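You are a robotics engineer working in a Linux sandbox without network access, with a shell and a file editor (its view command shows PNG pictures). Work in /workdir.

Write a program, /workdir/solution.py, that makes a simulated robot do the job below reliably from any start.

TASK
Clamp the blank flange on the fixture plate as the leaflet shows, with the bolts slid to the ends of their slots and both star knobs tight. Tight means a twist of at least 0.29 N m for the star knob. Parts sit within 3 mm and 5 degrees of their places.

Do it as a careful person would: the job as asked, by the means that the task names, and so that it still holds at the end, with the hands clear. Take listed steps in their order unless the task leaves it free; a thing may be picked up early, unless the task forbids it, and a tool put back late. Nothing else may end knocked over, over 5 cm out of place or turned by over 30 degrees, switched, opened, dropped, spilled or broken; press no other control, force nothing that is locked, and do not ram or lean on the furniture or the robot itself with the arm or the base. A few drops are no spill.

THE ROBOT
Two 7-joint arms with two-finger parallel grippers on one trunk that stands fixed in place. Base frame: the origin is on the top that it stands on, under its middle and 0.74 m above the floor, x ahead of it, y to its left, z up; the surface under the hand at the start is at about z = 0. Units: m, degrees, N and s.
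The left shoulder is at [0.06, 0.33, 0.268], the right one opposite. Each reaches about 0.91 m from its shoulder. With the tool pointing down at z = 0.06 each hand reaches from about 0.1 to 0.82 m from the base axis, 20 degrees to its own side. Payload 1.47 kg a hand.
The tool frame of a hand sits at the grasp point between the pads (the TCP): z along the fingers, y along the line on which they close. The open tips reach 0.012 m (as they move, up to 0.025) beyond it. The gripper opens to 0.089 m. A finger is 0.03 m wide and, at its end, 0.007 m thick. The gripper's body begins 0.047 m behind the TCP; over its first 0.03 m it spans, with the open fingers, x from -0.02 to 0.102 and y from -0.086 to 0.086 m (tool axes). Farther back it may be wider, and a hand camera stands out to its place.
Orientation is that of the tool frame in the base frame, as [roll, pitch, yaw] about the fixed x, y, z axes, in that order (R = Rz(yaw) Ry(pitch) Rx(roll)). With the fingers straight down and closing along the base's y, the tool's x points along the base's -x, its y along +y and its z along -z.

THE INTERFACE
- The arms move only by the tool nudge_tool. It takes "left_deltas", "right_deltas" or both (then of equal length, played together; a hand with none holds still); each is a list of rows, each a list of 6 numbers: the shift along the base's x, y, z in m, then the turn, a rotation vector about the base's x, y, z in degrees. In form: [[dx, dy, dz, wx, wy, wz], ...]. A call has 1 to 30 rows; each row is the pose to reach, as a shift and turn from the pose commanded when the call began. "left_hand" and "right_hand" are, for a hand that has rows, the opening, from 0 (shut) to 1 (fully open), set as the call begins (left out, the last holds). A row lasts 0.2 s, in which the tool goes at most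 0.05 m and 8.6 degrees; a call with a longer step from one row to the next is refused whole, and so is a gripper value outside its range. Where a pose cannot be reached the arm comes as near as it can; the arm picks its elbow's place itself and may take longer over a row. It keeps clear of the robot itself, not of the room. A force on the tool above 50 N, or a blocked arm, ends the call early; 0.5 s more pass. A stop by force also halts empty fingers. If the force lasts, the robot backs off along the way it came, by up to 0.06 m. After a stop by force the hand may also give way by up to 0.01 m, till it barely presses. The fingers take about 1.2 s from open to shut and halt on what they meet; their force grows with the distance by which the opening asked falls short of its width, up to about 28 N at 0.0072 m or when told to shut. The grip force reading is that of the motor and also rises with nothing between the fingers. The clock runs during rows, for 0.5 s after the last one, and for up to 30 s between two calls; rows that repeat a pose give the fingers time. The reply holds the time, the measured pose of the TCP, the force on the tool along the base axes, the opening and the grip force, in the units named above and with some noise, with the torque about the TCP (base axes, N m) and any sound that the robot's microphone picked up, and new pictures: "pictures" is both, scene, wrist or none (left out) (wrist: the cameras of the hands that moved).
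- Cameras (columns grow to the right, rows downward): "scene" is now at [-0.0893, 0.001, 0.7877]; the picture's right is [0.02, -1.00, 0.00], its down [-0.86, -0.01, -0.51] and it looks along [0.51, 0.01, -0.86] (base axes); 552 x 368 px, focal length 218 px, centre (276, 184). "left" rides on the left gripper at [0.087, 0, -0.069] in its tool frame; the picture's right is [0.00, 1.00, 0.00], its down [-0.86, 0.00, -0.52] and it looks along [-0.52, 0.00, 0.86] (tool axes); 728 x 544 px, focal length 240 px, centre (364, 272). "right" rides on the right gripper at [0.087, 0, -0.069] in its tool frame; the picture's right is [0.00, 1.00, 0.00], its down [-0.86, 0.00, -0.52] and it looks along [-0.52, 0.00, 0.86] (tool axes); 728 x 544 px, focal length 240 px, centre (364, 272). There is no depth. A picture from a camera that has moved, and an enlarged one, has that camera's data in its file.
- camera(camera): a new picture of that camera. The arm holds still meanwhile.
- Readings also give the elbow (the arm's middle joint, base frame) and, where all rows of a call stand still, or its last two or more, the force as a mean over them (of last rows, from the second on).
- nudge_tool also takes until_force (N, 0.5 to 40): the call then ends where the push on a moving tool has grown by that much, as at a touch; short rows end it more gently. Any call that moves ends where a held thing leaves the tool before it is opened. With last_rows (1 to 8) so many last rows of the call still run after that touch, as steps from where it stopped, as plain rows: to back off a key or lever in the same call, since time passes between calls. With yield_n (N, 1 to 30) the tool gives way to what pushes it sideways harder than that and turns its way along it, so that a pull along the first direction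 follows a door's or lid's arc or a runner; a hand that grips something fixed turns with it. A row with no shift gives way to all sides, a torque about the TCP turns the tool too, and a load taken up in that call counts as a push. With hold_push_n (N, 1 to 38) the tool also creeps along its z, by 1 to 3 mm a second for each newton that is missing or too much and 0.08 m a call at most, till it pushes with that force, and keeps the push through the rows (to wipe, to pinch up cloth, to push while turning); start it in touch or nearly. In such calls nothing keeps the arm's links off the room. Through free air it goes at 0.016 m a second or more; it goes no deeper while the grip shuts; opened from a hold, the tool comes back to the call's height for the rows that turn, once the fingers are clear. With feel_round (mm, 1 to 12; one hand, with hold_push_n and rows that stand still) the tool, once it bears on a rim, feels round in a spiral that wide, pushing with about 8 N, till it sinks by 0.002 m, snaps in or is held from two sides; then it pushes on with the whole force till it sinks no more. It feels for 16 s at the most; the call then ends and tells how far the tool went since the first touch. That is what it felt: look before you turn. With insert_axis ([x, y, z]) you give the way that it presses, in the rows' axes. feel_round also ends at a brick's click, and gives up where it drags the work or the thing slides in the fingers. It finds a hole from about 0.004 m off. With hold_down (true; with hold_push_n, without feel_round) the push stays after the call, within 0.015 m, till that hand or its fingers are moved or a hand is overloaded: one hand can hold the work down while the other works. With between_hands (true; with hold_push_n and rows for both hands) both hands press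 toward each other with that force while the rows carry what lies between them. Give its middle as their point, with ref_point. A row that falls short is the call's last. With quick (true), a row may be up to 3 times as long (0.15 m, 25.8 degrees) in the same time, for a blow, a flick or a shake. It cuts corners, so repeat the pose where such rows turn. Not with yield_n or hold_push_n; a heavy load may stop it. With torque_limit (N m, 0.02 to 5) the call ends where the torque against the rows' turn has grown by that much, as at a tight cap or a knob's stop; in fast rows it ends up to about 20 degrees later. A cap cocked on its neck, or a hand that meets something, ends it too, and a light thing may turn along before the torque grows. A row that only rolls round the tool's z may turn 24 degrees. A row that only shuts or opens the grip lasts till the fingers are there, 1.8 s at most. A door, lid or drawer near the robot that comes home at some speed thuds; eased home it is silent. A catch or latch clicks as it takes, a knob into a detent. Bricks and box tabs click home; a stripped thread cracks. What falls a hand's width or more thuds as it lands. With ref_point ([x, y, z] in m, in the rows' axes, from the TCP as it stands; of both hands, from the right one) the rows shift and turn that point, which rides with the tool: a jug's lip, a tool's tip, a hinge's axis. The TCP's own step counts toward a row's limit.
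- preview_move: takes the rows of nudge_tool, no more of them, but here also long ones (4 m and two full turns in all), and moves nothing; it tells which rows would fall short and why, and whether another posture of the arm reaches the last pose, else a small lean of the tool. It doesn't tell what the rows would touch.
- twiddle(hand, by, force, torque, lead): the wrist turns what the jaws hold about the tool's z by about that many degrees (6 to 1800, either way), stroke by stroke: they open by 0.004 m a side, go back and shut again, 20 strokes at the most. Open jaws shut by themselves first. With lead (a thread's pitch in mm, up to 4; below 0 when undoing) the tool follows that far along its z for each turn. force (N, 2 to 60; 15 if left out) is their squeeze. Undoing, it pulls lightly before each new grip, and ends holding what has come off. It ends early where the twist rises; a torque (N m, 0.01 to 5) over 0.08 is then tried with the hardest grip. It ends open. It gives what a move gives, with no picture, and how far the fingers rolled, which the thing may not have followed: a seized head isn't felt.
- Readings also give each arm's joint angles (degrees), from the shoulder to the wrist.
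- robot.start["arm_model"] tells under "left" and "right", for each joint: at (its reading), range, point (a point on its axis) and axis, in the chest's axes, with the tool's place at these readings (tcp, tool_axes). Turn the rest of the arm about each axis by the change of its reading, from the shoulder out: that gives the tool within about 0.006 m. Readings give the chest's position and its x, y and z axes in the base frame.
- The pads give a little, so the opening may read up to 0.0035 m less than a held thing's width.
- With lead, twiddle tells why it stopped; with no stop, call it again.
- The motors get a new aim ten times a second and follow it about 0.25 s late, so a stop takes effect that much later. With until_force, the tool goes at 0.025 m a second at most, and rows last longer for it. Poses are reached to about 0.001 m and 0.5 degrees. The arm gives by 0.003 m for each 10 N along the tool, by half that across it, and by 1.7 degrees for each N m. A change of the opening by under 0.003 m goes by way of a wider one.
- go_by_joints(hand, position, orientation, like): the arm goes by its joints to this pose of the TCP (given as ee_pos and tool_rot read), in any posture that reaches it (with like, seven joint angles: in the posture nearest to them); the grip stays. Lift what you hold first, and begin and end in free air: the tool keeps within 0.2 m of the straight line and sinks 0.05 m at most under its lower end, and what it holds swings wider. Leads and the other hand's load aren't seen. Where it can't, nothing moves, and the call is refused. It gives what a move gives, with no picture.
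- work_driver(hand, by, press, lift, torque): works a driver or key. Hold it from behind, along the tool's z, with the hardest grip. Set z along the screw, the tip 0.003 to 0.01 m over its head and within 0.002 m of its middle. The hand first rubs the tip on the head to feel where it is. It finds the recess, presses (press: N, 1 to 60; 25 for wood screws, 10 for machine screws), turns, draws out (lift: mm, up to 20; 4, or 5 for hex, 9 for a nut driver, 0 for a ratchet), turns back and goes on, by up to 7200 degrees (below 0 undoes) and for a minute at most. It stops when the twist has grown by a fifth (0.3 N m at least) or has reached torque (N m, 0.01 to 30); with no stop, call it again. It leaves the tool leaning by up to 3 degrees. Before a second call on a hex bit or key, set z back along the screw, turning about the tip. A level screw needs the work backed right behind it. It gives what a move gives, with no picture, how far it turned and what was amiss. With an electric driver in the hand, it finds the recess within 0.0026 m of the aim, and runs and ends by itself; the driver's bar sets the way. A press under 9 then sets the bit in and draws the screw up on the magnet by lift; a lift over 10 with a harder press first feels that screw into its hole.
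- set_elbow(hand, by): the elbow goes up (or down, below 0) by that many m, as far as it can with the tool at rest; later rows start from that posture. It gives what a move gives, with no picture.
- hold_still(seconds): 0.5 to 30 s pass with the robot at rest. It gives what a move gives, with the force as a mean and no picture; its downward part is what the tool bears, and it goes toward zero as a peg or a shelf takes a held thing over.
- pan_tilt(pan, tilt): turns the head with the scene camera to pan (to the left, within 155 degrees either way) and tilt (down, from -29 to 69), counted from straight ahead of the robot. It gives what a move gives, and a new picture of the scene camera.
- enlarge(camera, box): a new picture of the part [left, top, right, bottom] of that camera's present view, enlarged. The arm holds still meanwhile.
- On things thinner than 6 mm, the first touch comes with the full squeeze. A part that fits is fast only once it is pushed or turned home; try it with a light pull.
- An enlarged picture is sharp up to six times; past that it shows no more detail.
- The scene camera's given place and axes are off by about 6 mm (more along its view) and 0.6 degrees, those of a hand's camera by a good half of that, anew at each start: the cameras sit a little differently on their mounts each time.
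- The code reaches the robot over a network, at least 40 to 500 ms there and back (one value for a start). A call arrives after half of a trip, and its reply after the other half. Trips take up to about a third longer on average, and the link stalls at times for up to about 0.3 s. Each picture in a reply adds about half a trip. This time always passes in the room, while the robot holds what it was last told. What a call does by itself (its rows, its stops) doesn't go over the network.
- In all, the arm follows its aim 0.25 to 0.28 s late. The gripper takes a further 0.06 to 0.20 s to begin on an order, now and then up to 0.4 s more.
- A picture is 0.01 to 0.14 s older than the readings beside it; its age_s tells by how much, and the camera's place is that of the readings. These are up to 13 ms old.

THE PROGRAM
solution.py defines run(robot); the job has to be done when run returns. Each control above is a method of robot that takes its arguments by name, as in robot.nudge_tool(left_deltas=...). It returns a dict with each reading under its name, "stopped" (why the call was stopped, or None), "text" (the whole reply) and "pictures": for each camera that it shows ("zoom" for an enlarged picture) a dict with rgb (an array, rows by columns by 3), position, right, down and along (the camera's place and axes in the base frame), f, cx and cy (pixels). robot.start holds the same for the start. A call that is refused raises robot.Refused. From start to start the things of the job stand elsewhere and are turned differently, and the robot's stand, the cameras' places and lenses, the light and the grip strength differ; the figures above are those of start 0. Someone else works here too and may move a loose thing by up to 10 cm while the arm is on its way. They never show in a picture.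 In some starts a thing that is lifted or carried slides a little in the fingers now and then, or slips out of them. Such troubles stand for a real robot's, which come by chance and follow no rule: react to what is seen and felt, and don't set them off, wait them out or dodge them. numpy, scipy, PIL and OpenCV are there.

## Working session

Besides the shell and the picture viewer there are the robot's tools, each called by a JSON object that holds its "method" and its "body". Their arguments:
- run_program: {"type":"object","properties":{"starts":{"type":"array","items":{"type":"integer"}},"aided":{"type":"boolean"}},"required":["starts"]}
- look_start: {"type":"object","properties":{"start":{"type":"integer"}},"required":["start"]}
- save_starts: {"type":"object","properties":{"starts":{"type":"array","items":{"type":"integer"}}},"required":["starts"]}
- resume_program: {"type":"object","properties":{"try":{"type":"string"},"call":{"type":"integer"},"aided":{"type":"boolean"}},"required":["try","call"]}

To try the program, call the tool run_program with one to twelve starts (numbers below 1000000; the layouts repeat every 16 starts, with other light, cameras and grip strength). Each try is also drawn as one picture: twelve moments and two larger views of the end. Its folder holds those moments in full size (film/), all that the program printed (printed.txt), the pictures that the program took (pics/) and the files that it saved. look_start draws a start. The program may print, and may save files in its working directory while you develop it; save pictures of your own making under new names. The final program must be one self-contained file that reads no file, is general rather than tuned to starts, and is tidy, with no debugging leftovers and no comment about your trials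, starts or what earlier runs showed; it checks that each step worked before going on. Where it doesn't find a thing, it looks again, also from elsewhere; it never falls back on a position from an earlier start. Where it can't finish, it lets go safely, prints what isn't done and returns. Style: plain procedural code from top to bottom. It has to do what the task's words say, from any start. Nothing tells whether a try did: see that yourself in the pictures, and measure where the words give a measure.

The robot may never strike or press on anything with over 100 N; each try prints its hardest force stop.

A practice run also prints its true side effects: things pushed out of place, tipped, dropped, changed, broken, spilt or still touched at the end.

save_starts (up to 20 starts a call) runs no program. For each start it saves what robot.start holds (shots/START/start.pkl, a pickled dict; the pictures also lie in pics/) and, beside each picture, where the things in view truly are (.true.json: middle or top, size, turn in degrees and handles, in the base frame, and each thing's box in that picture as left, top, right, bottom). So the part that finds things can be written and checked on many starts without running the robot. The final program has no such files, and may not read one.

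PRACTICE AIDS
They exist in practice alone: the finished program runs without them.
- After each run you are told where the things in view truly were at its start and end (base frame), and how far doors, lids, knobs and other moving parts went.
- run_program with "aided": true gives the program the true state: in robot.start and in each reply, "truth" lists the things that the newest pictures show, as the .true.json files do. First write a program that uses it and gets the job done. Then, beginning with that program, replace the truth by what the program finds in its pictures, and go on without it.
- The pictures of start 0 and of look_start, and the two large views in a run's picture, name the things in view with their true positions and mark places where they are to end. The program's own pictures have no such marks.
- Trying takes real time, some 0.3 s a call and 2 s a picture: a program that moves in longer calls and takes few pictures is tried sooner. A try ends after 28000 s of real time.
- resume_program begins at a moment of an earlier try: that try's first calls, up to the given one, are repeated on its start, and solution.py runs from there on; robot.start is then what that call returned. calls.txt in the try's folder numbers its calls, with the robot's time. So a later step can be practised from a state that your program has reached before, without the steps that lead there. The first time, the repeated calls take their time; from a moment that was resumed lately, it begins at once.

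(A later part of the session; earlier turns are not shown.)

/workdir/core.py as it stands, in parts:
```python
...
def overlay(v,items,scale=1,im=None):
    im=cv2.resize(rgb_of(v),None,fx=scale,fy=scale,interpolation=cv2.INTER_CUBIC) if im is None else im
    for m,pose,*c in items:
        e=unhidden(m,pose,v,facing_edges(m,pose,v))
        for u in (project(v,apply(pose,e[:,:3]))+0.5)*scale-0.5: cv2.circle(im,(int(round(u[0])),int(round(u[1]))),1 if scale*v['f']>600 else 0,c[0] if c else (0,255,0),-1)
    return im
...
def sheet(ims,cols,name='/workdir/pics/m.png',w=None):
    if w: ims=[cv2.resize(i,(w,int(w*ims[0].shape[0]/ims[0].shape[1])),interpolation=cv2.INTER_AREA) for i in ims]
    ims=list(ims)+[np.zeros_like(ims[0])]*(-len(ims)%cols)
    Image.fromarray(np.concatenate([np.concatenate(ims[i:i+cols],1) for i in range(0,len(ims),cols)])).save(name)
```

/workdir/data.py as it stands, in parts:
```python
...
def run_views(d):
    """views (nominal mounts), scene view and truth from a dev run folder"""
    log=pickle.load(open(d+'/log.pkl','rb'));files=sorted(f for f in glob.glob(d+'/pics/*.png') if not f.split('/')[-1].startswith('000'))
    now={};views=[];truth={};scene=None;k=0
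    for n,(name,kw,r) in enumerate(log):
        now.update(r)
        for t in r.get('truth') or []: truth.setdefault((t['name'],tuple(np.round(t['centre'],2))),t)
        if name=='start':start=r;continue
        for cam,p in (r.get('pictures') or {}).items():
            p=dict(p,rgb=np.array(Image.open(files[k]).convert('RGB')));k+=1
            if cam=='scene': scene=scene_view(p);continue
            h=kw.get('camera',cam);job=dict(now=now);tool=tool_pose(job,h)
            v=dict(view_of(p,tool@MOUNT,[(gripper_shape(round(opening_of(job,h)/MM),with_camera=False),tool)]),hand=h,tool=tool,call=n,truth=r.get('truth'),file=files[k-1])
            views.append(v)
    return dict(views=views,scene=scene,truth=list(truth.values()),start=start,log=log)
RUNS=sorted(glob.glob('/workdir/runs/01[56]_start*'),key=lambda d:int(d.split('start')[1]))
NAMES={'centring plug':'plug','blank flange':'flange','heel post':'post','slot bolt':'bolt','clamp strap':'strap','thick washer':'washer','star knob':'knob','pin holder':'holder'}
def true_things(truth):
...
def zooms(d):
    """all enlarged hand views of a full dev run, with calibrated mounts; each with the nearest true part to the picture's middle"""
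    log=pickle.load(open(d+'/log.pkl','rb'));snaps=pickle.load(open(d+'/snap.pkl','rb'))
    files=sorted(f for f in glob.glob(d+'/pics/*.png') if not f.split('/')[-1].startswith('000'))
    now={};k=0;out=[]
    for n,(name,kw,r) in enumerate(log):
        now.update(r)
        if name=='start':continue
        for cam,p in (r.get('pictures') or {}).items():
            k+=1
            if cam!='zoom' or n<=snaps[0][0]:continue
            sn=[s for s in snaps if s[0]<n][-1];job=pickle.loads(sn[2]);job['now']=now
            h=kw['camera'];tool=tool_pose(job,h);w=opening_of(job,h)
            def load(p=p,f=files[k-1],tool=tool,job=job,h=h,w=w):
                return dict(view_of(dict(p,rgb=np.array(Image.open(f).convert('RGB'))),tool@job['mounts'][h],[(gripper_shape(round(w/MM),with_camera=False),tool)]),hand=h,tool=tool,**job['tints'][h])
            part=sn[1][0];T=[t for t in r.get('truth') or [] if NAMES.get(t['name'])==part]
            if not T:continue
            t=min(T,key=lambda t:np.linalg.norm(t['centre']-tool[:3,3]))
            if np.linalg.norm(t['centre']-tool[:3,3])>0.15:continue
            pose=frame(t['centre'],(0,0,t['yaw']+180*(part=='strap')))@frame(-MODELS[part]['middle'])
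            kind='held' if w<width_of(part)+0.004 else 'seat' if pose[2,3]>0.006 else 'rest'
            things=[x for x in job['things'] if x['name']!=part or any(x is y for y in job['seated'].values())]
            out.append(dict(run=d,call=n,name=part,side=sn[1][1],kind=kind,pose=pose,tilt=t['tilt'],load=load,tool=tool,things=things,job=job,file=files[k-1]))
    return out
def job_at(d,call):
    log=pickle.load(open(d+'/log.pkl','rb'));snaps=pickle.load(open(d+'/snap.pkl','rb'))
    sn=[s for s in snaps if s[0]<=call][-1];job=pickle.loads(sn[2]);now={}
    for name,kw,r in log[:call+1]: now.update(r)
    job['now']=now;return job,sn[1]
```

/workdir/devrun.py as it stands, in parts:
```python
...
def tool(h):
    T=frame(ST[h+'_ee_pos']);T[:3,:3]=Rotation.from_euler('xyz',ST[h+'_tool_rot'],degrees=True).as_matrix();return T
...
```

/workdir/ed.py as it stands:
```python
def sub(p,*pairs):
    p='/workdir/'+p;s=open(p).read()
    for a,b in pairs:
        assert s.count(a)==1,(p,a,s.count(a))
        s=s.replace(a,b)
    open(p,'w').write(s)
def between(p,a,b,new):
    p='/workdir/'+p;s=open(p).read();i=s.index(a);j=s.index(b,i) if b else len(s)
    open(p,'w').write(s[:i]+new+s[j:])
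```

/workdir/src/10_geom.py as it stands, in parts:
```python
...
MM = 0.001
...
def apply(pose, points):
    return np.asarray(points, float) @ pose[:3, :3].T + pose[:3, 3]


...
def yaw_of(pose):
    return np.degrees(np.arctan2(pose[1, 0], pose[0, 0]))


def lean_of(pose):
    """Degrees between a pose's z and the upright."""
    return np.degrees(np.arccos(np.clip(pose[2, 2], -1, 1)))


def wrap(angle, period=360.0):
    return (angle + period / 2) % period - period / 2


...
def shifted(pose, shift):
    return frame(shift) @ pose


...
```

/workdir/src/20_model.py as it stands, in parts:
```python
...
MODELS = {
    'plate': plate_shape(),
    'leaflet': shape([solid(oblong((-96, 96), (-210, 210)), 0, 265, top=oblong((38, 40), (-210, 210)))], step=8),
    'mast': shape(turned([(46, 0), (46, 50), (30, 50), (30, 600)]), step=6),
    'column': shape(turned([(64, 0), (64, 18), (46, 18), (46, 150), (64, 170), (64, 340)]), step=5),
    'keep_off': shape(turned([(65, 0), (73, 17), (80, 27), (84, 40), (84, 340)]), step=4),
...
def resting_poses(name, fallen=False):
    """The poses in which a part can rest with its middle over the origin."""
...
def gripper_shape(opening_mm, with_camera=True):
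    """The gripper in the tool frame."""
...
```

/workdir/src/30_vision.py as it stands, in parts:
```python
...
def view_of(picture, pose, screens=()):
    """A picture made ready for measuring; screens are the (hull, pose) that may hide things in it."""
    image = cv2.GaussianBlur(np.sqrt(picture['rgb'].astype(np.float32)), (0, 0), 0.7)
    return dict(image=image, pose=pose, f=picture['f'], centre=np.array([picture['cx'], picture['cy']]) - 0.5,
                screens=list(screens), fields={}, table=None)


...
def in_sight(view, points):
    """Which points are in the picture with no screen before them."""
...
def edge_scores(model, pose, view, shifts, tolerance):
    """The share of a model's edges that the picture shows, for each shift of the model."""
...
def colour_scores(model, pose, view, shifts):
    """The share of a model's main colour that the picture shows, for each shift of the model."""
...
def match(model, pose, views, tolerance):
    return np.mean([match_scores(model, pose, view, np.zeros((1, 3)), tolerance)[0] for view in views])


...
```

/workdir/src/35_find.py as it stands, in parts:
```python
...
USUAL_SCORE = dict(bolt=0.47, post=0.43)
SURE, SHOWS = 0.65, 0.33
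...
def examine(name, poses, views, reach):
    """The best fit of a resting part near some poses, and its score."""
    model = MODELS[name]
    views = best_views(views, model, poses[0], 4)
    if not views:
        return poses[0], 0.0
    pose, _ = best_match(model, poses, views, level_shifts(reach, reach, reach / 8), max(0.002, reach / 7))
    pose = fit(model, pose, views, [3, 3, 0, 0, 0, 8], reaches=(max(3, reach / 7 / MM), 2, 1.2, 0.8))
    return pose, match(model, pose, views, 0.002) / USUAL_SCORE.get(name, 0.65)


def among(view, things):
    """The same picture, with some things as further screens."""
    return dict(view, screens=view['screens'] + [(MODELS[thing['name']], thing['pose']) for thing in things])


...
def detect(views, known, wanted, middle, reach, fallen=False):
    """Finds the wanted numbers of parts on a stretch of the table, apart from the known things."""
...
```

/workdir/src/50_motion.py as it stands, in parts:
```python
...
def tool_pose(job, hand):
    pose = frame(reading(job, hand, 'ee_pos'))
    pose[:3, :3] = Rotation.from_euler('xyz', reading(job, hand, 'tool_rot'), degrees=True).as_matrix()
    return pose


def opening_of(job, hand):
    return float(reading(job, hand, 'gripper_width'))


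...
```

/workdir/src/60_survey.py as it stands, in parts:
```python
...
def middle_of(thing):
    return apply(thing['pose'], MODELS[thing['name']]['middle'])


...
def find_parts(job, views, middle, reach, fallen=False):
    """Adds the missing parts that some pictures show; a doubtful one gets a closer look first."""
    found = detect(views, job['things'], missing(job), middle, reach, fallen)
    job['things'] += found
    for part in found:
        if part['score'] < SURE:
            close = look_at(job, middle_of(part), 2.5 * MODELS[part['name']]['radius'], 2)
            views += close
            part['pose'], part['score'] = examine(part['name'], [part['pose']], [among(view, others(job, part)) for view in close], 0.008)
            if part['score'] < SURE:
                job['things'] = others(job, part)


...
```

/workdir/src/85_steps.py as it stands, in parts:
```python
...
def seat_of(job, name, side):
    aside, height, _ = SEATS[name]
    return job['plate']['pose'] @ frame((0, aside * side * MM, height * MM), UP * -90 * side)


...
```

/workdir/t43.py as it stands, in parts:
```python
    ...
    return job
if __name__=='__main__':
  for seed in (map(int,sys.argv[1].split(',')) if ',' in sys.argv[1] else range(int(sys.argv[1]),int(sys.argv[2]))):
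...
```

```bash
cd /workdir && cat > t45.py <<'EOF'
from data import *
def views_between(d,a,b):
    log=pickle.load(open(d+'/log.pkl','rb'));job,_=job_at(d,a)
    out=[];now={}
    for n,(name,kw,r) in enumerate(log):
        now.update(r)
        if not a<=n<=b or name=='start':continue
        for cam,p in (r.get('pictures') or {}).items():
            f=glob.glob(f'{d}/pics/{n:03d}_*.png')[0];h=kw['camera'];job['now']=now;tool=tool_pose(job,h)
            out.append(dict(view_of(dict(p,rgb=np.array(Image.open(f).convert('RGB'))),tool@job['mounts'][h],[(gripper_shape(round(opening_of(job,h)/MM),with_camera=False),tool)]),hand=h,tool=tool,call=n,truth=r.get('truth'),**job['tints'][h]))
    return job,out
if __name__=='__main__':
    d='runs/027_start1037'
    job,V=views_between(d,194,250)
    print([v['call'] for v in V])
    T=[t for v in V for t in v['truth'] if t['name']=='heel post' and t['tilt']>45][-1];print(T)
    known=[t for t in job['things'] if t['name']!='post']+[job['seated']['post',1]]
    far=[v for v in V if v['call']<=203]
    f=detect(far+[v for v in V if 204<=v['call']<=208],known,dict(post=1),np.array([0.5415,0.3498,0]),(0.2,0.2),True)
    print(f)
    p=f[0]['pose'];print('axis yaw',np.degrees(np.arctan2(p[1,2],p[0,2])))
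    close=[among(v,known) for v in V if 209<=v['call']<=214]
    q,s=examine('post',[p],close,0.008);print('single',s,np.degrees(np.arctan2(q[1,2],q[0,2])))
    mid=middle_of(f[0])*[1,1,0]
    q2,s=examine('post',[shifted(x,mid) for x in resting_poses('post',True)],close,0.008);print('all',s,np.degrees(np.arctan2(q2[1,2],q2[0,2])),apply(q2,MODELS['post']['middle']))
    ims=[]
    for v in close:
        print(v['call'],edge_scores(MODELS['post'],q2,v,np.zeros((1,3)),0.002),colour_scores(MODELS['post'],q2,v,np.zeros((1,3))))
        im=overlay(v,[(MODELS['post'],q,(255,0,0)),(MODELS['post'],q2)],1);ims.append(im)
    sheet(ims,len(ims),w=600)
EOF
OMP_NUM_THREADS=1 python3 t45.py; sed -n 204,260p runs/027_start1037/calls.txt | grep -v go_by | tr '\n' ';'
```

```text
204 410.1 s enlarge;206 412.9 s camera;208 414.9 s camera;210 416.9 s camera;212 418.3 s camera;214 420.3 s camera;216 422.4 s camera;221 432.8 s camera;223 434.7 s camera;225 436.6 s camera;227 438.7 s camera;229 441.0 s camera;231 443.1 s camera;232 474.0 s nudge_tool;236 482.7 s enlarge;238 486.1 s enlarge;239 487.6 s nudge_tool;241 491.0 s enlarge;243 494.3 s enlarge;245 496.5 s enlarge;246 527.4 s nudge_tool;248 529.5 s enlarge;250 532.9 s enlarge;252 535.0 s enlarge;253 537.3 s nudge_tool;255 539.6 s enlarge;257 542.9 s enlarge;259 545.1 s enlarge;Traceback (most recent call last):
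  File "/workdir/t45.py", line 14, in <module>
    job,V=views_between(d,194,250)
          ~~~~~~~~~~~~~^^^^^^^^^^^
  File "/workdir/t45.py", line 9, in views_between
    f=glob.glob(f'{d}/pics/{n:03d}_*.png')[0];h=kw['camera'];job['now']=now;tool=tool_pose(job,h)
      ~~~~~~~~~~~~~~~~~~~~~~~~~~~~~~~~~~~~^^^
IndexError: list index out of range
```

```bash
cd /workdir && python3 - <<'EOF'
from ed import *
sub('t45.py',("    out=[];now={}\n","    out=[];now={};k=0;files=sorted((f for f in glob.glob(d+'/pics/*.png') if not f.split('/')[-1].startswith('000')),key=lambda f:int(f.split('/')[-1].split('_')[0]))\n"),
("        if not a<=n<=b or name=='start':continue\n","        if name=='start':continue\n"),
("            f=glob.glob(f'{d}/pics/{n:03d}_*.png')[0];h=","            k+=1\n            if not a<=n<=b or cam=='scene':continue\n            f=files[k-1];h="))
EOF
OMP_NUM_THREADS=1 python3 t45.py
```

```text
[197, 199, 203, 206, 208, 212, 214, 216, 218, 220, 222, 224, 226, 231, 233, 235, 237, 239, 241, 246, 248]
{'name': 'heel post', 'centre': [0.501, 0.364, 0.012], 'size': [0.024, 0.024, 0.04], 'yaw': -109.0, 'tilt': 90, 'foot_top_z': [-0.004, 0.028]}
[{'name': 'post', 'pose': array([[-0.    , -0.3223, -0.9466,  0.5204],
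       [-0.    , -0.9466,  0.3223,  0.3579],
       [-1.    ,  0.    ,  0.    ,  0.0116],
       [ 0.    ,  0.    ,  0.    ,  1.    ]]), 'score': np.float64(0.5303444242193985)}]
axis yaw 161.19830640901205
single 0.6158626318072944 161.20715559638083
all 0.6148244271433513 160.94085332518853 [0.5019 0.3638 0.0116]
212 [0.3784] [0.7526]
214 [0.2691] [0.7594]
```

View /workdir/pics/m.png

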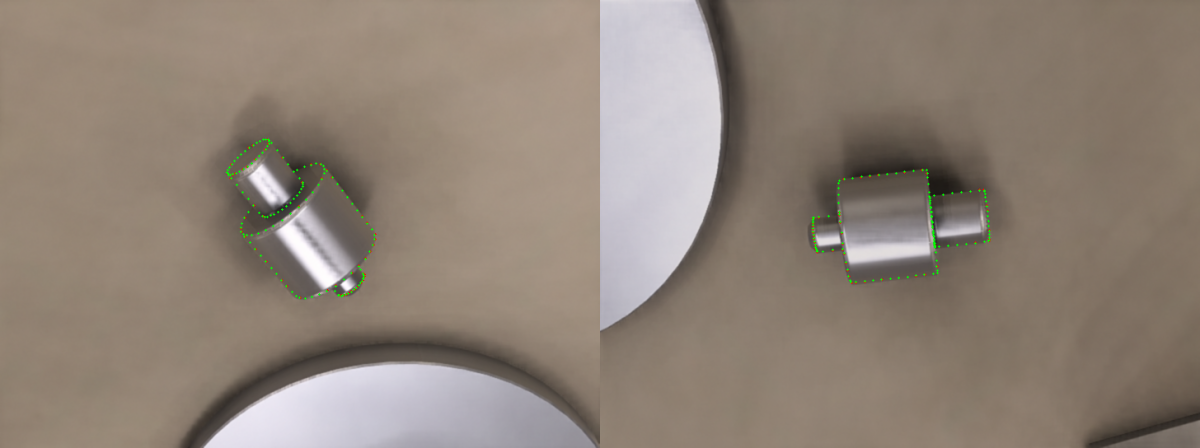

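```bash
cd /workdir && cat > t46.py <<'EOF'
from t45 import *
rng=np.random.default_rng(0)
for d in sorted(glob.glob('runs/02[4567]_start*')):
    try: log=pickle.load(open(d+'/log.pkl','rb'))
    except Exception: continue
    calls=[n for n,(name,kw,r) in enumerate(log) if name in('enlarge',) and any(t['tilt']>45 and t['name'] in NAMES and t['centre'][2]<0.02 for t in r.get('truth') or [])]
    if not calls: continue
    out=[]
    for n in calls[::max(1,len(calls)//10)]:
        job,V=views_between(d,n,n);v=V[0]
        if opening_of(job,v['hand'])<0.0255: continue
        for t in v['truth']:
            if t['tilt']>45 and t['name'] in NAMES and t['centre'][2]<0.02:
                name=NAMES[t['name']];c=np.array(t['centre'])*[1,1,0]
                if not in_sight(v,np.array([t['centre']]))[0]: continue
                _,s=examine(name,[shifted(x,c) for x in resting_poses(name,True)],[v],0.008)
                neg=[]
                for k in range(6):
                    a=rng.uniform(0,6.3);p=c+0.045*np.array([np.cos(a),np.sin(a),0])*(1+MODELS[name]['radius']/0.04)/1.5
                    neg.append(examine(name,[shifted(x,p) for x in resting_poses(name,True)],[v],0.008)[1])
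                out.append(f'{name}@{n} f{v["f"]:.0f} {s:.2f}/{max(neg):.2f}')
    print(d,'; '.join(out),flush=True)
EOF
OMP_NUM_THREADS=1 timeout 560 python3 t46.py
```

```text
runs/024_start272 bolt@69 f348 1.01/0.10; bolt@130 f749 1.35/0.22; post@175 f354 0.74/0.11; post@183 f1162 0.82/0.08; post@235 f1026 1.01/0.08; plug@302 f350 0.84/0.09; plug@314 f971 1.20/0.10
runs/024_start274 post@185 f1061 0.87/0.53; post@218 f919 0.95/0.08; post@283 f1103 0.64/0.10; post@368 f1100 0.62/0.13; post@453 f1101 0.80/0.13; post@541 f1101 0.81/0.04; post@625 f1103 0.78/0.11
runs/024_start278 plug@198 f348 0.73/0.08; plug@200 f349 0.83/0.10; plug@202 f348 0.89/0.14; plug@206 f853 1.14/0.13; plug@226 f958 0.77/0.10; plug@230 f959 0.74/0.11
runs/024_start280 bolt@72 f359 0.90/0.25; post@182 f359 0.48/0.42; post@189 f1145 0.74/0.34; post@199 f1179 0.71/0.58; post@272 f1051 1.30/0.12; plug@336 f359 0.89/0.09; plug@355 f359 0.89/0.09; plug@381 f997 0.90/0.13
runs/027_start1031 post@138 f356 0.51/0.04; post@140 f355 0.54/0.04; post@142 f355 0.75/0.05; post@150 f1261 0.71/0.06; post@155 f1257 0.88/0.07; post@162 f1103 1.07/0.15
runs/027_start1034 post@134 f343 0.76/0.05; post@136 f344 0.56/0.06; post@138 f344 0.55/0.05; post@148 f1122 0.96/0.05; post@150 f1125 0.57/0.05; post@154 f1072 0.83/0.05
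runs/027_start1037 post@122 f345 0.43/0.29; post@129 f1090 0.80/0.12; post@156 f1023 1.00/0.30; post@203 f345 0.46/0.25; post@212 f1125 0.66/0.37; post@248 f1126 0.56/0.09; post@343 f345 0.89/0.07; post@350 f1089 0.88/0.07
```

```bash
cd /workdir && python3 - <<'EOF'
from ed import *
sub('src/35_find.py',("    return pose, match(model, pose, views, 0.002) / USUAL_SCORE.get(name, 0.65)\n",
"    usual = USUAL_SCORE.get(name, 0.65) * (0.7 if lean_of(pose) > 15 else 1)\n    return pose, match(model, pose, views, 0.002) / usual\n"))
sub('src/60_survey.py',("        if part['score'] < SURE:\n            close","        if fallen or part['score'] < SURE:\n            close"),
("a doubtful one gets a closer look first","a fallen or doubtful one gets a closer look first"))
EOF
cat > t47.py <<'EOF'
from data import *
for d in sorted(glob.glob('runs/02[567]_start*')):
    log=pickle.load(open(d+'/log.pkl','rb'));snaps=pickle.load(open(d+'/snap.pkl','rb'))
    job=pickle.loads(snaps[-1][2]);P=job['plate']['pose']
    T=[r['truth'] for n,k,r in log if r.get('truth') and r.get('pictures')][-3:]
    last={}
    for tr in T:
        for t in tr:
            if t['name'] in('clamp strap','slot bolt','star knob'): last[t['name'][-5:].strip(),int(np.sign(t['centre'][1]-P[1,3]))]=t
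    s=' '.join(f"{k[0]}{k[1]:+d} x{(t['centre'][0]-round(P[0,3],2))*1000:+.0f} y{(t['centre'][1]-round(P[1,3],2))*1000:+.0f}"+(f" a{t['yaw']:+.0f}" if k[0]=='strap' else '') for k,t in sorted(last.items()))
    own=' '.join(f"{wrap(yaw_of(job['seated']['strap',sd]['pose'])-yaw_of(seat_of(job,'strap',sd))):+.1f}" for sd in(1,-1))
    print(d[-4:],s,'| own',own)
EOF
OMP_NUM_THREADS=1 python3 t47.py; awk '/===== strap -1/,/===== washer -1/' runs/027_start1037/debug.txt | cut -c1-200
```

```text
1009 bolt-1 x-1 y-87 bolt+1 x-1 y+87 knob-1 x-1 y-87 knob+1 x-1 y+87 strap-1 x+0 y-95 a-89 strap+1 x+0 y+96 a+88 | own -0.4 -0.3
1011 bolt-1 x+0 y-87 bolt+1 x-1 y+87 knob-1 x+0 y-87 knob+1 x-1 y+87 strap-1 x+0 y-96 a-89 strap+1 x+0 y+95 a+90 | own -0.0 -0.1
1012 bolt-1 x-1 y-87 bolt+1 x-1 y+87 knob-1 x-1 y-87 knob+1 x-1 y+87 strap-1 x+0 y-95 a-90 strap+1 x-1 y+96 a+90 | own +1.4 -0.4
1013 bolt-1 x-1 y-87 bolt+1 x-1 y+87 knob-1 x-1 y-87 knob+1 x-1 y+87 strap-1 x+0 y-95 a-91 strap+1 x+0 y+96 a+90 | own +0.2 -0.9
1015 bolt-1 x+0 y-87 bolt+1 x-1 y+87 knob-1 x+0 y-87 knob+1 x-1 y+87 strap-1 x+0 y-95 a-89 strap+1 x+0 y+96 a+89 | own -0.2 -0.1
1021 bolt-1 x+0 y-87 bolt+1 x-1 y+87 knob-1 x-1 y-87 knob+1 x-1 y+87 strap-1 x+0 y-96 a-89 strap+1 x+0 y+96 a+90 | own +0.3 +0.2
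1022 bolt-1 x-1 y-87 bolt+1 x-1 y+87 knob-1 x-1 y-87 knob+1 x-1 y+87 strap-1 x+0 y-95 a-89 strap+1 x+0 y+96 a+89 | own -0.1 -0.0
1023 bolt-1 x-1 y-87 bolt+1 x-1 y+87 knob-1 x-1 y-87 knob+1 x-1 y+87 strap-1 x+0 y-96 a-90 strap+1 x+0 y+95 a+89 | own -0.3 -0.1
1008 bolt-1 x+0 y-87 bolt+1 x+0 y+87 knob-1 x+0 y-87 knob+1 x+0 y+87 strap-1 x+0 y-95 a-90 strap+1 x+0 y+95 a+89 | own -0.2 +1.4
1010 bolt-1 x-1 y-87 bolt+1 x-1 y+87 knob-1 x-1 y-87 knob+1 x-1 y+87 strap-1 x+0 y-96 a-90 strap+1 x+0 y+95 a+90 | own -0.1 -0.0
1014 bolt-1 x+0 y-87 bolt+1 x+0 y+87 knob-1 x+0 y-87 knob+1 x+0 y+87 strap-1 x-1 y-96 a-88 strap+1 x+0 y+95 a+89 | own -0.3 +3.0
1016 bolt-1 x-1 y-87 bolt+1 x+0 y+87 knob-1 x-1 y-87 knob+1 x+0 y+87 strap-1 x+0 y-96 a-90 strap+1 x+0 y+95 a+90 | own +0.1 +0.0
1017 bolt-1 x+0 y-87 bolt+1 x-1 y+87 knob-1 x+0 y-87 knob+1 x-1 y+87 strap-1 x+0 y-95 a-89 strap+1 x+0 y+96 a+91 | own +1.8 +2.9
1018 bolt-1 x-1 y-87 bolt+1 x-1 y+87 knob-1 x+0 y-87 knob+1 x-1 y+87 strap-1 x+0 y-96 a-89 strap+1 x+0 y+96 a+89 | own +0.3 +0.2
1019 bolt-1 x+0 y-87 bolt+1 x-1 y+87 knob-1 x+0 y-87 knob+1 x-1 y+87 strap-1 x+0 y-96 a-89 strap+1 x+0 y+95 a+90 | own -0.0 +1.9
1020 bolt-1 x+0 y-87 bolt+1 x-1 y+87 knob-1 x+0 y-87 knob+1 x-1 y+87 strap-1 x+0 y-95 a-90 strap+1 x+0 y+96 a+90 | own +0.0 -0.0
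1025 bolt-1 x-2 y-87 bolt+1 x-1 y+87 knob-1 x-2 y-87 knob+1 x-1 y+87 strap-1 x-1 y-96 a-89 strap+1 x+0 y+96 a+89 | own +0.1 +0.1
1027 bolt-1 x+0 y-87 bolt+1 x-1 y+87 knob-1 x+0 y-87 knob+1 x-1 y+87 strap-1 x+0 y-96 a-89 strap+1 x+0 y+95 a+90 | own +0.2 -0.3
1028 bolt-1 x-1 y-87 bolt+1 x+0 y+87 knob-1 x-1 y-87 knob+1 x+0 y+87 strap-1 x-1 y-96 a-90 strap+1 x+0 y+96 a+90 | own +0.4 -0.3
1030 bolt-1 x+0 y-87 bolt+1 x-1 y+87 knob-1 x+0 y-87 knob+1 x-1 y+87 strap-1 x+0 y-95 a-89 strap+1 x+0 y+95 a+89 | own +0.1 +0.2
1031 bolt-1 x+0 y-87 bolt+1 x+0 y+87 knob-1 x+0 y-87 knob+1 x+0 y+87 strap-1 x+0 y-96 a-90 strap+1 x+0 y+95 a+89 | own -0.0 +0.4
1032 bolt-1 x+0 y-87 bolt+1 x-1 y+87 knob-1 x+0 y-87 knob+1 x-1 y+87 strap-1 x+0 y-96 a-88 strap+1 x+0 y+95 a+89 | own +0.2 +0.2
1034 bolt-1 x-1 y-87 bolt+1 x+0 y+87 knob-1 x-1 y-87 knob+1 x+0 y+87 strap-1 x+0 y-95 a-89 strap+1 x+0 y+96 a+90 | own -0.1 -0.3
1037 bolt-1 x+0 y-87 bolt+1 x-1 y+87 knob-1 x+0 y-87 knob+1 x-1 y+87 strap-1 x-1 y-96 a-87 strap+1 x+0 y+95 a+90 | own +0.1 +0.1
[474] ===== strap -1 t 897.8
[474] plan_step right cost 1.2 relay None open 0.042 at [ 0.4956 -0.3037  0.    ] pitch 0 yaw 90
[481] confirm True 1.28 moved [ 0.1 -0.   0. ] err [-0.3  0.2  0. ] yaw 0.4 tilt 0.0/0
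[485] feel_down z 0.024 F [-0.1 -0.1  0. ] True
[486] take width 0.0278 z 0.0251 F [-0.5  0.5  3.7]
[488] measure_hold change [-0.1 -0.3  0.6] [-0.   0.1 -0.1] err [0.  0.8 0.3] yaw 0.4 tilt 0.2/0
[492] measure_hold change [-0.  -0.1  0.1] [ 0. -0.  0.] err [-0.2  0.4 -0. ] yaw 0.1 tilt 0.2/0
[495] push_to left [-0.1  0.  -3.9] F [ 0.1 -0.2 -1.3] stop
[495] lower True off [-0.1  0.4  0.6]
[498] measure_on_plate strap score 0.72 [ 0.3404 -0.0251  0.054 ] err [-0.6 -0.1  0. ] yaw 0.1 tilt 0.0/0
[498] measure_on_plate bolt score 0.68 [ 0.3397 -0.0169  0.012 ] err [-0.3  0.1  0. ] yaw 0.7 tilt 0.0/0
[498] check_seat [ 0.2  0.6 -0. ]
[498] ===== washer 1 t 937.4
[498] plan_step right cost 0.4 relay None open 0.042 at [ 0.3541 -0.1727  0.    ] pitch 0 yaw 90
[503] confirm True 1.42 moved [-0.3  0.3  0. ] err [-0.2 -0.4  0. ] yaw -0.2 tilt 0.0/0
[507] feel_down z 0.024 F [-0.8 -0.2  0.7] True
[508] take width 0.0281 z 0.0252 F [-0.6  0.3  2.5]
[510] measure_hold change [-0.1 -0.2  0.9] [-0.   0.1  0. ] err [-0.6 -0.2  0.2] yaw 0.2 tilt 0.3/0
[513] measure_hold change [-0.  -0.1 -0. ] [-0.  0. -0.] err [ 0.2 -0.4  0. ] yaw -0.1 tilt 0.2/0
[516] push_to left [-0.2 -1.1 -3.2] F [-0.1 -0.7  1. ] stop
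[516] lower True off [-0.   0.7  0.4]
[519] measure_on_plate washer score 0.89 [0.34   0.1573 0.068 ] err [-0.   0.3 -0. ] yaw 0.3 tilt 0.0/0
[519] measure_on_plate bolt score 0.00 [0.3397 0.1565 0.012 ] err [-0.3 -0.5 -0. ] yaw 0.4 tilt 0.0/0
[519] check_seat [-0.2  0.5  0. ]
[519] ===== washer -1 t 976.0
```

```bash
cd /workdir && grep -n "=====\|bolt score\|check_seat\|lower\|stop" runs/027_start1025/debug.txt | cut -c1-170 | sed -n 1,90p; cat t41.py
```

```text
3:[50] ===== bolt 1 t 90.6
9:[71] push_to left [-0.3  0.5 -2.9] F [-0.3  0.3  0.2] stop
10:[71] lower True off [-0.   0.2 -0.4]
15:[78] measure_on_plate bolt score 0.57 [0.2905 0.1565 0.012 ] err [ 0.5  0.5 -0. ] yaw 1.1 tilt 0.0/0
16:[78] check_seat [ 0.1 -0.3 -0. ]
17:[78] ===== bolt -1 t 173.5
23:[98] push_to left [-0.2  0.6 -3.5] F [0.1 0.7 0.6] stop
24:[98] lower True off [ 0.7 -0.4  0.3]
29:[105] measure_on_plate bolt score 0.60 [ 0.2895 -0.0174  0.012 ] err [-0.5  0.6 -0. ] yaw -2.9 tilt 0.0/0
30:[105] check_seat [-0.8 -0.1 -0. ]
31:[105] ===== post 1 t 225.4
37:[124] push_to left [  0.2  -0.4 -13.3] F [-0.2 -0.7 -0.3] stop
38:[125]    stop nudge_tool {'hold_push_n': 7, 'feel_round': 4, 'insert_axis': [0, 0, -1]} stopped in row 3 (left hand): it sank and bears again, or is held from two side
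39:[125] lower True off [-0.4  0.5 -0.3]
41:[128] check_seat [ 0.4  0.2 -0. ]
42:[128] ===== post -1 t 276.8
48:[145] push_to left [-1.1  0.3 -3. ] F [ 0.6 -0.2  0.2] stop
49:[145] lower True off [0.2 0.2 0.6]
51:[148] check_seat [ 0.1  0.1 -0. ]
52:[148] ===== plug 1 t 308.4
58:[167] push_to left [  0.5  -0.9 -16.7] F [-0.9  0.2 -1.4] stop
59:[168]    stop nudge_tool {'hold_push_n': 7, 'feel_round': 4, 'insert_axis': [0, 0, -1]} stopped in row 3 (left hand): it sank and bears again, or is held from two side
60:[168] lower True off [-0.5  0.9  0.4]
62:[171] check_seat [-0.5  0.6  0. ]
63:[171] ===== flange 1 t 367.2
69:[188] push_to left [-0.3  0.3 -2.8] F [ 0.7 -0.5 -2.9] stop
70:[188] lower True off [0.  0.4 0.1]
72:[191] check_seat [0.2 0.3 0. ]
73:[191] ===== strap 1 t 410.2
80:[210] push_to left [ 0.7 -0.2 -3.6] F [ 0.4 -0.7 -2.4] stop
81:[210] lower True off [-0.5  0.1  0.6]
83:[213] measure_on_plate bolt score 0.73 [0.2902 0.1564 0.012 ] err [0.2 0.4 0. ] yaw 0.7 tilt 0.0/0
84:[213] check_seat [-0.5  0.1  0. ]
85:[213] ===== strap -1 t 448.0
92:[231] push_to left [-0.7 -0.2 -3.2] F [ 0.2 -0.6 -3.4] stop
93:[231] lower True off [ 0.1 -0.   0.5]
95:[234] measure_on_plate bolt score 0.44 [ 0.2905 -0.0173  0.012 ] err [ 0.5 -0.3 -0. ] yaw -2.2 tilt 0.0/0
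96:[234] check_seat [ 0.5  0.4 -0. ]
97:[234] ===== washer 1 t 483.4
104:[252] push_to left [-0.3 -0.1 -3.9] F [ 0.2 -1.2 -0.1] stop
105:[252] lower True off [-0.8 -0.2  0.6]
107:[255] measure_on_plate bolt score 0.00 [0.2902 0.1564 0.012 ] err [0.2 0.4 0. ] yaw 0.7 tilt 0.0/0
108:[255] check_seat [-0.5  0.   0. ]
109:[255] ===== washer -1 t 527.4
116:[275] push_to left [ 0.3 -0.2 -4.1] F [-0.3 -0.2 -0.9] stop
117:[275] lower True off [-0.4  0.2  0.7]
119:[278] measure_on_plate bolt score 0.00 [ 0.2905 -0.0173  0.012 ] err [ 0.5 -0.3 -0. ] yaw -2.2 tilt 0.0/0
120:[278] check_seat [-0. -0.  0.]
121:[278] ===== knob 1 t 574.0
127:[295] push_to left [ 0.1 -0.3 -3. ] F [-0.3 -0.2  0.4] stop
128:[295] lower True off [-0.3  0.3  0.2]
129:[296]    stop nudge_tool {'torque_limit': 0.12} stopped in row 5 (right hand): the torque grew by the amount asked; the commanded pose is now the measured one []
130:[373]    stop nudge_tool {'torque_limit': 0.12} stopped in row 4 (right hand): the torque grew by the amount asked; the commanded pose is now the measured one []
133:[389] check_seat [-1.5  0.6  0. ]
134:[389] ===== knob -1 t 760.3
140:[405] push_to left [ 0.1  0.1 -5.2] F [-0.9 -0.3  0.1] stop
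146:[423] push_to left [ 0.9  0.5 -3.9] F [-1.2  1.2  0.9] stop
147:[423] lower True off [-0.9 -0.5  0.3]
148:[469]    stop nudge_tool {'torque_limit': 0.12} stopped in row 5 (right hand): the torque grew by the amount asked; the commanded pose is now the measured one []
151:[488] check_seat [-1.4  0.4  0. ]
152:[488] ===== knob 1 t 943.5
159:[501] check_seat [-1.   0.2  0. ]
import pickle,numpy as np,sys
np.set_printoptions(precision=4,suppress=True,linewidth=200)
L=pickle.load(open(sys.argv[1]+'/log.pkl','rb'));h=sys.argv[4]
for i in range(int(sys.argv[2]),int(sys.argv[3])):
    n,kw,r=L[i]
    if h+'_ee_pos' not in r: continue
    T=[t for t in r.get('truth') or [] if t['name']=='star knob']
    t=min(T,key=lambda t:np.linalg.norm(np.array(t['centre'])-r[h+'_ee_pos'])) if T else None
    print(i,n[:6],np.round(kw.get(h+'_deltas',[[0]*6])[-1][5]),kw.get(h+'_hand'),r[h+'_ee_pos'],r[h+'_tool_rot'][2],'w',r[h+'_gripper_width'],'F',r[h+'_contact_force'],'M',r[h+'_moment'][2],t and (t['centre'],t['yaw'],round((t['yaw']-r[h+'_tool_rot'][2]+30)%60-30)))
```

```bash
cd /workdir && python3 t41.py runs/027_start1025 420 502 right | cut -c1-170; sed -n 140,160p runs/027_start1025/debug.txt | cut -c1-200
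```

```text
421 nudge_ 0.0 None [0.2907, -0.0163, 0.1297] 90.1 w 0.045 F [0.6, -1.3, -0.1] M -0.01 ([0.291, -0.017, 0.108], -30.0, 0)
422 nudge_ 0.0 None [0.2904, -0.0164, 0.1294] 90.6 w 0.045 F [-0.6, 0.2, 0.3] M -0.05 ([0.291, -0.018, 0.107], -29.0, 0)
423 nudge_ 0.0 None [0.2896, -0.0169, 0.1231] 90.6 w 0.045 F [-1.2, 1.2, 0.9] M -0.03 ([0.29, -0.018, 0.101], -30.0, -1)
424 nudge_ -162.0 None [0.2901, -0.0167, 0.1224] -71.8 w 0.045 F [1.3, -1.3, 0.9] M 0.04 ([0.29, -0.016, 0.1], 168.0, 0)
425 nudge_ 0.0 0.6966292134831461 [0.2896, -0.0166, 0.1228] -71.7 w 0.0617 F [0.2, -0.1, -0.8] M 0.0 ([0.288, -0.017, 0.1], 168.0, 0)
426 nudge_ 240.0 None [0.2898, -0.0162, 0.1219] 168.6 w 0.0617 F [0.6, 0.4, -0.1] M -0.02 ([0.288, -0.017, 0.1], 168.0, -1)
427 nudge_ 0.0 None [0.2907, -0.0173, 0.1228] 168.3 w 0.0617 F [-0.6, 0.2, -0.4] M -0.01 ([0.288, -0.017, 0.1], 168.0, 0)
428 nudge_ 0.0 0.0 [0.2902, -0.0173, 0.1224] 168.3 w 0.045 F [0.3, -0.5, 0.1] M 0.01 ([0.288, -0.017, 0.1], 168.0, 0)
429 nudge_ -240.0 None [0.2896, -0.0158, 0.1213] -71.9 w 0.045 F [-3.1, 1.8, -0.3] M 0.02 ([0.29, -0.017, 0.099], -72.0, 0)
430 nudge_ 0.0 0.6966292134831461 [0.291, -0.0177, 0.1221] -71.7 w 0.062 F [-0.3, -0.4, 0.0] M -0.02 ([0.289, -0.017, 0.099], -72.0, 0)
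431 nudge_ 240.0 None [0.2903, -0.0177, 0.121] 168.4 w 0.062 F [0.0, 0.0, -0.2] M 0.0 ([0.289, -0.017, 0.099], -72.0, 0)
432 nudge_ -0.0 None [0.2903, -0.0164, 0.122] 168.4 w 0.062 F [-0.8, 0.1, -0.7] M -0.04 ([0.289, -0.017, 0.099], -72.0, 0)
433 nudge_ 0.0 0.0 [0.2905, -0.0165, 0.1219] 168.4 w 0.0449 F [0.2, -0.8, 0.4] M -0.02 ([0.289, -0.016, 0.099], -72.0, 0)
434 nudge_ -240.0 None [0.2894, -0.0166, 0.1209] -71.4 w 0.0449 F [-3.2, 0.3, 3.5] M 0.03 ([0.29, -0.018, 0.098], 49.0, 0)
435 nudge_ 0.0 0.6966292134831461 [0.2895, -0.0167, 0.1209] -71.5 w 0.0615 F [0.1, 0.4, 0.1] M 0.03 ([0.29, -0.017, 0.098], 49.0, 0)
436 nudge_ 240.0 None [0.2905, -0.0175, 0.1218] 168.9 w 0.0615 F [0.8, 0.7, 0.2] M -0.01 ([0.29, -0.017, 0.098], 49.0, 0)
437 nudge_ -0.0 None [0.2904, -0.0176, 0.1183] 168.6 w 0.0615 F [0.9, -0.5, 0.4] M 0.0 ([0.29, -0.017, 0.098], 49.0, 0)
438 nudge_ 0.0 0.0 [0.2905, -0.0174, 0.1187] 168.5 w 0.0445 F [-0.2, -0.4, 1.7] M 0.03 ([0.289, -0.017, 0.098], 49.0, 0)
439 nudge_ -240.0 None [0.2897, -0.0165, 0.1176] -71.5 w 0.0445 F [-1.8, 0.9, 0.1] M 0.05 ([0.29, -0.017, 0.097], 168.0, 0)
440 nudge_ 0.0 0.6966292134831461 [0.29, -0.0169, 0.1173] -71.5 w 0.0616 F [-0.2, 0.1, -0.3] M 0.01 ([0.289, -0.017, 0.097], 169.0, 0)
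441 nudge_ 240.0 None [0.2909, -0.0171, 0.1169] 168.9 w 0.0616 F [0.6, -0.3, 0.3] M 0.01 ([0.289, -0.017, 0.097], 169.0, 0)
442 nudge_ 0.0 None [0.2897, -0.0171, 0.1192] 168.7 w 0.0616 F [-0.3, 0.0, -0.2] M 0.01 ([0.289, -0.017, 0.097], 169.0, 0)
443 nudge_ 0.0 0.0 [0.2896, -0.0171, 0.1194] 168.7 w 0.0451 F [-0.1, -0.7, -0.3] M 0.0 ([0.29, -0.017, 0.097], 169.0, 0)
444 nudge_ -241.0 None [0.2898, -0.0174, 0.1182] -72.7 w 0.0451 F [-0.3, 1.3, 0.4] M 0.01 ([0.29, -0.017, 0.095], -73.0, 0)
445 nudge_ 0.0 0.6966292134831461 [0.2898, -0.0173, 0.1181] -72.6 w 0.0625 F [0.7, 0.1, -0.5] M -0.02 ([0.289, -0.017, 0.095], -73.0, 0)
446 nudge_ 240.0 None [0.2895, -0.0177, 0.118] 167.7 w 0.0625 F [0.1, 0.2, -0.1] M 0.03 ([0.289, -0.017, 0.095], -73.0, -1)
447 nudge_ -0.0 None [0.2904, -0.0164, 0.1183] 167.6 w 0.0625 F [0.2, 0.1, -0.1] M 0.0 ([0.289, -0.017, 0.095], -73.0, -1)
448 nudge_ 0.0 0.0 [0.2905, -0.0165, 0.1183] 167.6 w 0.0447 F [0.2, -0.3, 0.8] M -0.02 ([0.29, -0.016, 0.095], -73.0, -1)
449 nudge_ -240.0 None [0.2892, -0.0164, 0.117] -72.6 w 0.0447 F [-2.8, 0.6, 2.9] M 0.09 ([0.289, -0.017, 0.094], 47.0, 0)
450 nudge_ 0.0 0.6966292134831461 [0.2892, -0.0164, 0.1169] -72.7 w 0.0615 F [-0.6, -0.8, -0.1] M 0.02 ([0.289, -0.017, 0.094], 47.0, 0)
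451 nudge_ 240.0 None [0.2909, -0.0171, 0.117] 167.9 w 0.0615 F [0.1, -0.3, -0.2] M 0.0 ([0.289, -0.017, 0.094], 47.0, -1)
452 nudge_ -0.0 None [0.2895, -0.0171, 0.1163] 167.6 w 0.0615 F [0.6, 0.5, 0.7] M 0.01 ([0.289, -0.017, 0.094], 47.0, -1)
453 nudge_ 0.0 0.0 [0.2899, -0.0167, 0.1166] 167.6 w 0.0446 F [-0.1, 0.1, -0.3] M 0.03 ([0.29, -0.017, 0.094], 47.0, -1)
454 nudge_ -240.0 None [0.2896, -0.0166, 0.1155] -72.6 w 0.0446 F [-1.6, -1.2, 2.8] M 0.02 ([0.29, -0.017, 0.093], 167.0, 0)
455 nudge_ 0.0 0.6966292134831461 [0.2897, -0.0164, 0.1143] -72.6 w 0.0614 F [-0.4, 0.5, -0.1] M 0.03 ([0.289, -0.017, 0.093], 167.0, 0)
456 nudge_ 240.0 None [0.2898, -0.0162, 0.1148] 167.5 w 0.0614 F [-0.3, -0.3, 0.7] M -0.01 ([0.289, -0.017, 0.093], 167.0, 0)
457 nudge_ -0.0 None [0.2909, -0.0175, 0.1159] 167.5 w 0.0614 F [0.3, -0.1, 0.0] M -0.06 ([0.289, -0.017, 0.093], 167.0, 0)
458 nudge_ 0.0 0.0 [0.2901, -0.0177, 0.1159] 167.4 w 0.0451 F [-0.9, 0.9, 0.0] M -0.02 ([0.29, -0.017, 0.093], 167.0, 0)
459 nudge_ -240.0 None [0.2896, -0.0167, 0.1146] -72.5 w 0.0451 F [-2.4, 3.1, 0.1] M 0.03 ([0.29, -0.017, 0.092], -72.0, 0)
460 nudge_ 0.0 0.6966292134831461 [0.2899, -0.0183, 0.1144] -72.5 w 0.0624 F [-0.5, 0.5, -0.5] M 0.01 ([0.289, -0.017, 0.092], -72.0, 0)
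461 nudge_ 240.0 None [0.2905, -0.0184, 0.1147] 167.8 w 0.0624 F [0.3, 0.6, 0.1] M 0.02 ([0.289, -0.017, 0.092], -72.0, 0)
462 nudge_ 0.0 None [0.2894, -0.0163, 0.1136] 167.6 w 0.0624 F [0.7, -0.4, -0.4] M 0.02 ([0.289, -0.017, 0.092], -72.0, 0)
463 nudge_ 0.0 0.0 [0.2894, -0.0162, 0.1138] 167.6 w 0.0444 F [0.5, -0.5, 0.2] M 0.04 ([0.29, -0.016, 0.092], -72.0, 0)
464 nudge_ -240.0 None [0.2894, -0.0171, 0.1131] -72.3 w 0.0444 F [-0.5, -3.8, 3.6] M 0.05 ([0.289, -0.017, 0.091], 48.0, 0)
465 nudge_ 0.0 0.6966292134831461 [0.2895, -0.017, 0.1131] -72.4 w 0.0614 F [1.2, 0.8, -0.1] M -0.01 ([0.289, -0.017, 0.091], 48.0, 0)
466 nudge_ 240.0 None [0.2896, -0.017, 0.1126] 168.2 w 0.0614 F [0.7, 0.3, -0.3] M 0.01 ([0.289, -0.017, 0.091], 48.0, 0)
467 nudge_ -0.0 None [0.29, -0.0172, 0.1136] 167.8 w 0.0614 F [-1.2, 0.8, 0.3] M 0.01 ([0.289, -0.017, 0.091], 48.0, 0)
468 nudge_ 0.0 0.0 [0.2901, -0.0171, 0.1137] 167.8 w 0.0449 F [-0.1, -0.5, 0.6] M 0.02 ([0.289, -0.017, 0.091], 48.0, 0)
469 nudge_ -240.0 None [0.2888, -0.0184, 0.1135] 96.8 w 0.0449 F [-1.1, -1.4, 0.6] M -0.08 ([0.289, -0.017, 0.091], -23.0, 0)
470 nudge_ -5.0 None [0.2887, -0.0184, 0.1135] 92.4 w 0.0449 F [-2.9, -1.6, 1.3] M 0.15 ([0.289, -0.017, 0.091], -27.0, 1)
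471 nudge_ -5.0 None [0.2885, -0.0184, 0.1135] 87.3 w 0.0449 F [-1.6, -1.9, -0.6] M 0.09 ([0.289, -0.017, 0.091], -32.0, 1)
472 nudge_ -5.0 None [0.2884, -0.0184, 0.1135] 82.5 w 0.0449 F [-3.2, -0.1, 0.4] M 0.16 ([0.289, -0.017, 0.091], -37.0, 0)
473 nudge_ -5.0 None [0.2883, -0.0184, 0.1135] 77.8 w 0.0449 F [-3.9, 0.4, 0.5] M 0.21 ([0.289, -0.017, 0.091], -42.0, 0)
474 nudge_ -5.0 None [0.2882, -0.0182, 0.1138] 72.6 w 0.0449 F [-3.9, 0.4, 1.2] M 0.18 ([0.289, -0.017, 0.091], -47.0, 0)
475 nudge_ -5.0 None [0.2881, -0.0181, 0.1138] 67.7 w 0.0449 F [-3.1, -0.8, 0.2] M 0.19 ([0.289, -0.017, 0.091], -52.0, 0)
476 nudge_ -5.0 None [0.2879, -0.018, 0.1138] 62.6 w 0.0449 F [-2.1, -0.9, 1.4] M 0.21 ([0.289, -0.017, 0.091], -57.0, 0)
477 nudge_ -5.0 None [0.2878, -0.018, 0.1138] 57.9 w 0.0449 F [-2.3, -0.4, 1.4] M 0.3 ([0.289, -0.017, 0.091], -62.0, 0)
478 nudge_ -5.0 None [0.2877, -0.0179, 0.1138] 52.6 w 0.0449 F [-2.3, -0.1, 0.8] M 0.26 ([0.289, -0.017, 0.091], -67.0, 0)
479 nudge_ -5.0 None [0.2876, -0.0179, 0.1135] 47.8 w 0.0449 F [-3.6, -1.1, 0.7] M 0.29 ([0.289, -0.017, 0.091], -72.0, 0)
480 nudge_ -5.0 None [0.2875, -0.0178, 0.1135] 42.7 w 0.0449 F [-6.1, -1.0, 1.8] M 0.32 ([0.289, -0.017, 0.091], -77.0, 0)
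481 nudge_ -5.0 None [0.2874, -0.0177, 0.1135] 37.9 w 0.0449 F [-6.5, -1.9, 5.0] M 0.34 ([0.289, -0.017, 0.091], -82.0, 0)
482 nudge_ -5.0 None [0.2874, -0.0177, 0.1134] 33.0 w 0.0449 F [-4.9, -1.8, 2.3] M 0.45 ([0.289, -0.017, 0.091], -87.0, 0)
483 nudge_ -5.0 None [0.2873, -0.0176, 0.1134] 28.0 w 0.0449 F [-2.9, -0.1, 1.1] M 0.38 ([0.288, -0.017, 0.091], -92.0, 0)
484 nudge_ -5.0 None [0.2873, -0.0175, 0.1134] 23.2 w 0.0449 F [-5.3, 1.3, 1.1] M 0.47 ([0.289, -0.017, 0.091], -97.0, 0)
485 nudge_ -5.0 None [0.2872, -0.0174, 0.1134] 18.4 w 0.0449 F [-5.0, 1.9, 0.7] M 0.55 ([0.289, -0.017, 0.091], -101.0, 1)
486 nudge_ 0.0 0.6651685393258427 [0.2872, -0.0174, 0.1134] 18.3 w 0.0586 F [0.5, 0.3, 0.5] M 0.05 ([0.289, -0.017, 0.091], -101.0, 1)
487 nudge_ -0.0 None [0.2876, -0.0181, 0.1644] 17.3 w 0.0586 F [-0.9, -0.5, 0.8] M 0.02 ([0.289, -0.017, 0.091], -101.0, 2)
489 nudge_ 0.0 0.6651685393258427 [0.2876, -0.0181, 0.1642] 17.3 w 0.0586 F [0.5, 0.1, 0.3] M -0.01 ([0.289, -0.017, 0.091], -101.0, 2)
490 go_by_ 0 None [0.2889, 0.1573, 0.1732] 77.1 w 0.0586 F [0.0, -0.1, 1.0] M 0.02 ([0.289, 0.157, 0.091], 19.0, 2)
493 nudge_ 1.0 None [0.2894, 0.1566, 0.1486] 78.4 w 0.0586 F [-0.3, -0.7, 1.2] M 0.0 ([0.289, 0.157, 0.091], 19.0, 1)
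494 nudge_ -0.0 None [0.2894, 0.1571, 0.1191] 78.5 w 0.0586 F [-0.1, 0.1, 0.2] M 0.01 ([0.289, 0.157, 0.091], 19.0, 0)
495 nudge_ -0.0 None [0.2894, 0.1569, 0.1128] 78.0 w 0.0586 F [-0.3, -0.7, 0.3] M 0.01 ([0.289, 0.157, 0.091], 19.0, 1)
496 nudge_ 0.0 0.0 [0.2894, 0.1569, 0.113] 78.0 w 0.0449 F [0.1, -0.9, 0.8] M 0.02 ([0.289, 0.157, 0.091], 19.0, 1)
497 nudge_ -5.0 None [0.2894, 0.1569, 0.113] 74.0 w 0.0449 F [1.6, -0.2, 0.2] M 0.49 ([0.289, 0.157, 0.091], 14.0, 0)
498 nudge_ -5.0 None [0.2894, 0.1569, 0.113] 68.9 w 0.0449 F [1.6, -1.8, 1.1] M 0.56 ([0.289, 0.157, 0.091], 9.0, 0)
499 nudge_ 0.0 0.6651685393258427 [0.2893, 0.1567, 0.1133] 68.2 w 0.0588 F [0.3, 0.1, -1.1] M 0.0 ([0.289, 0.157, 0.091], 9.0, 1)
500 nudge_ -0.0 None [0.2899, 0.1568, 0.1645] 68.2 w 0.0588 F [-0.3, 0.4, -1.3] M 0.0 ([0.289, 0.157, 0.091], 9.0, 1)
[405] push_to left [ 0.1  0.1 -5.2] F [-0.9 -0.3  0.1] stop
[407] plan_step right cost 0.5 relay None open 0.059 at [ 0.3702 -0.2103 -0.    ] pitch 0 yaw 90
[411] confirm True 1.19 moved [0.  0.1 0. ] err [ 0.2  0.8 -0.4] yaw -0.1 tilt 0.0/0
[415] take width 0.045 z 0.0372 F [ 0.8 -0.5  0.6]
[417] measure_hold change [-0.  -0.1  0. ] [-0.  -0.   0.2] err [ 0.1 -0.1  0.1] yaw -0.5 tilt 0.2/0
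[420] measure_hold change [ 0.  -0.1  0. ] [-0.  -0.1  0.1] err [-0.   0.4  0.2] yaw -0.2 tilt 0.2/1
[423] push_to left [ 0.9  0.5 -3.9] F [-1.2  1.2  0.9] stop
[423] lower True off [-0.9 -0.5  0.3]
[469]    stop nudge_tool {'torque_limit': 0.12} stopped in row 5 (right hand): the torque grew by the amount asked; the commanded pose is now the measured one []
[485] screw_tight z 0.0761 M [ 0.03 -0.05  0.55]
[488] measure_on_plate knob score 0.81 [ 0.2888 -0.0168  0.076 ] err [-0.2  0.2 -0.4] yaw -0.7 tilt 0.0/0
[488] check_seat [-1.4  0.4  0. ]
[488] ===== knob 1 t 943.5
[492] measure_on_plate knob score 0.84 [0.2893 0.1572 0.076 ] err [ 0.3  0.2 -0.4] yaw -0.7 tilt 0.0/0
[492] confirm True 1.18 moved [ 0.4 -0.2  0. ] err [ 0.3  0.2 -0.4] yaw -0.7 tilt 0.0/0
[496] take width 0.0449 z 0.113 F [ 0.1 -0.9  0.8]
[496] take_in_place right cost 0.4
[498] screw_tight z 0.0762 M [-0.27  0.14  0.56]
[501] measure_on_plate knob score 0.81 [0.2894 0.157  0.076 ] err [ 0.4  0.  -0.4] yaw -0.0 tilt 0.0/0
[501] check_seat [-1.   0.2  0. ]
```

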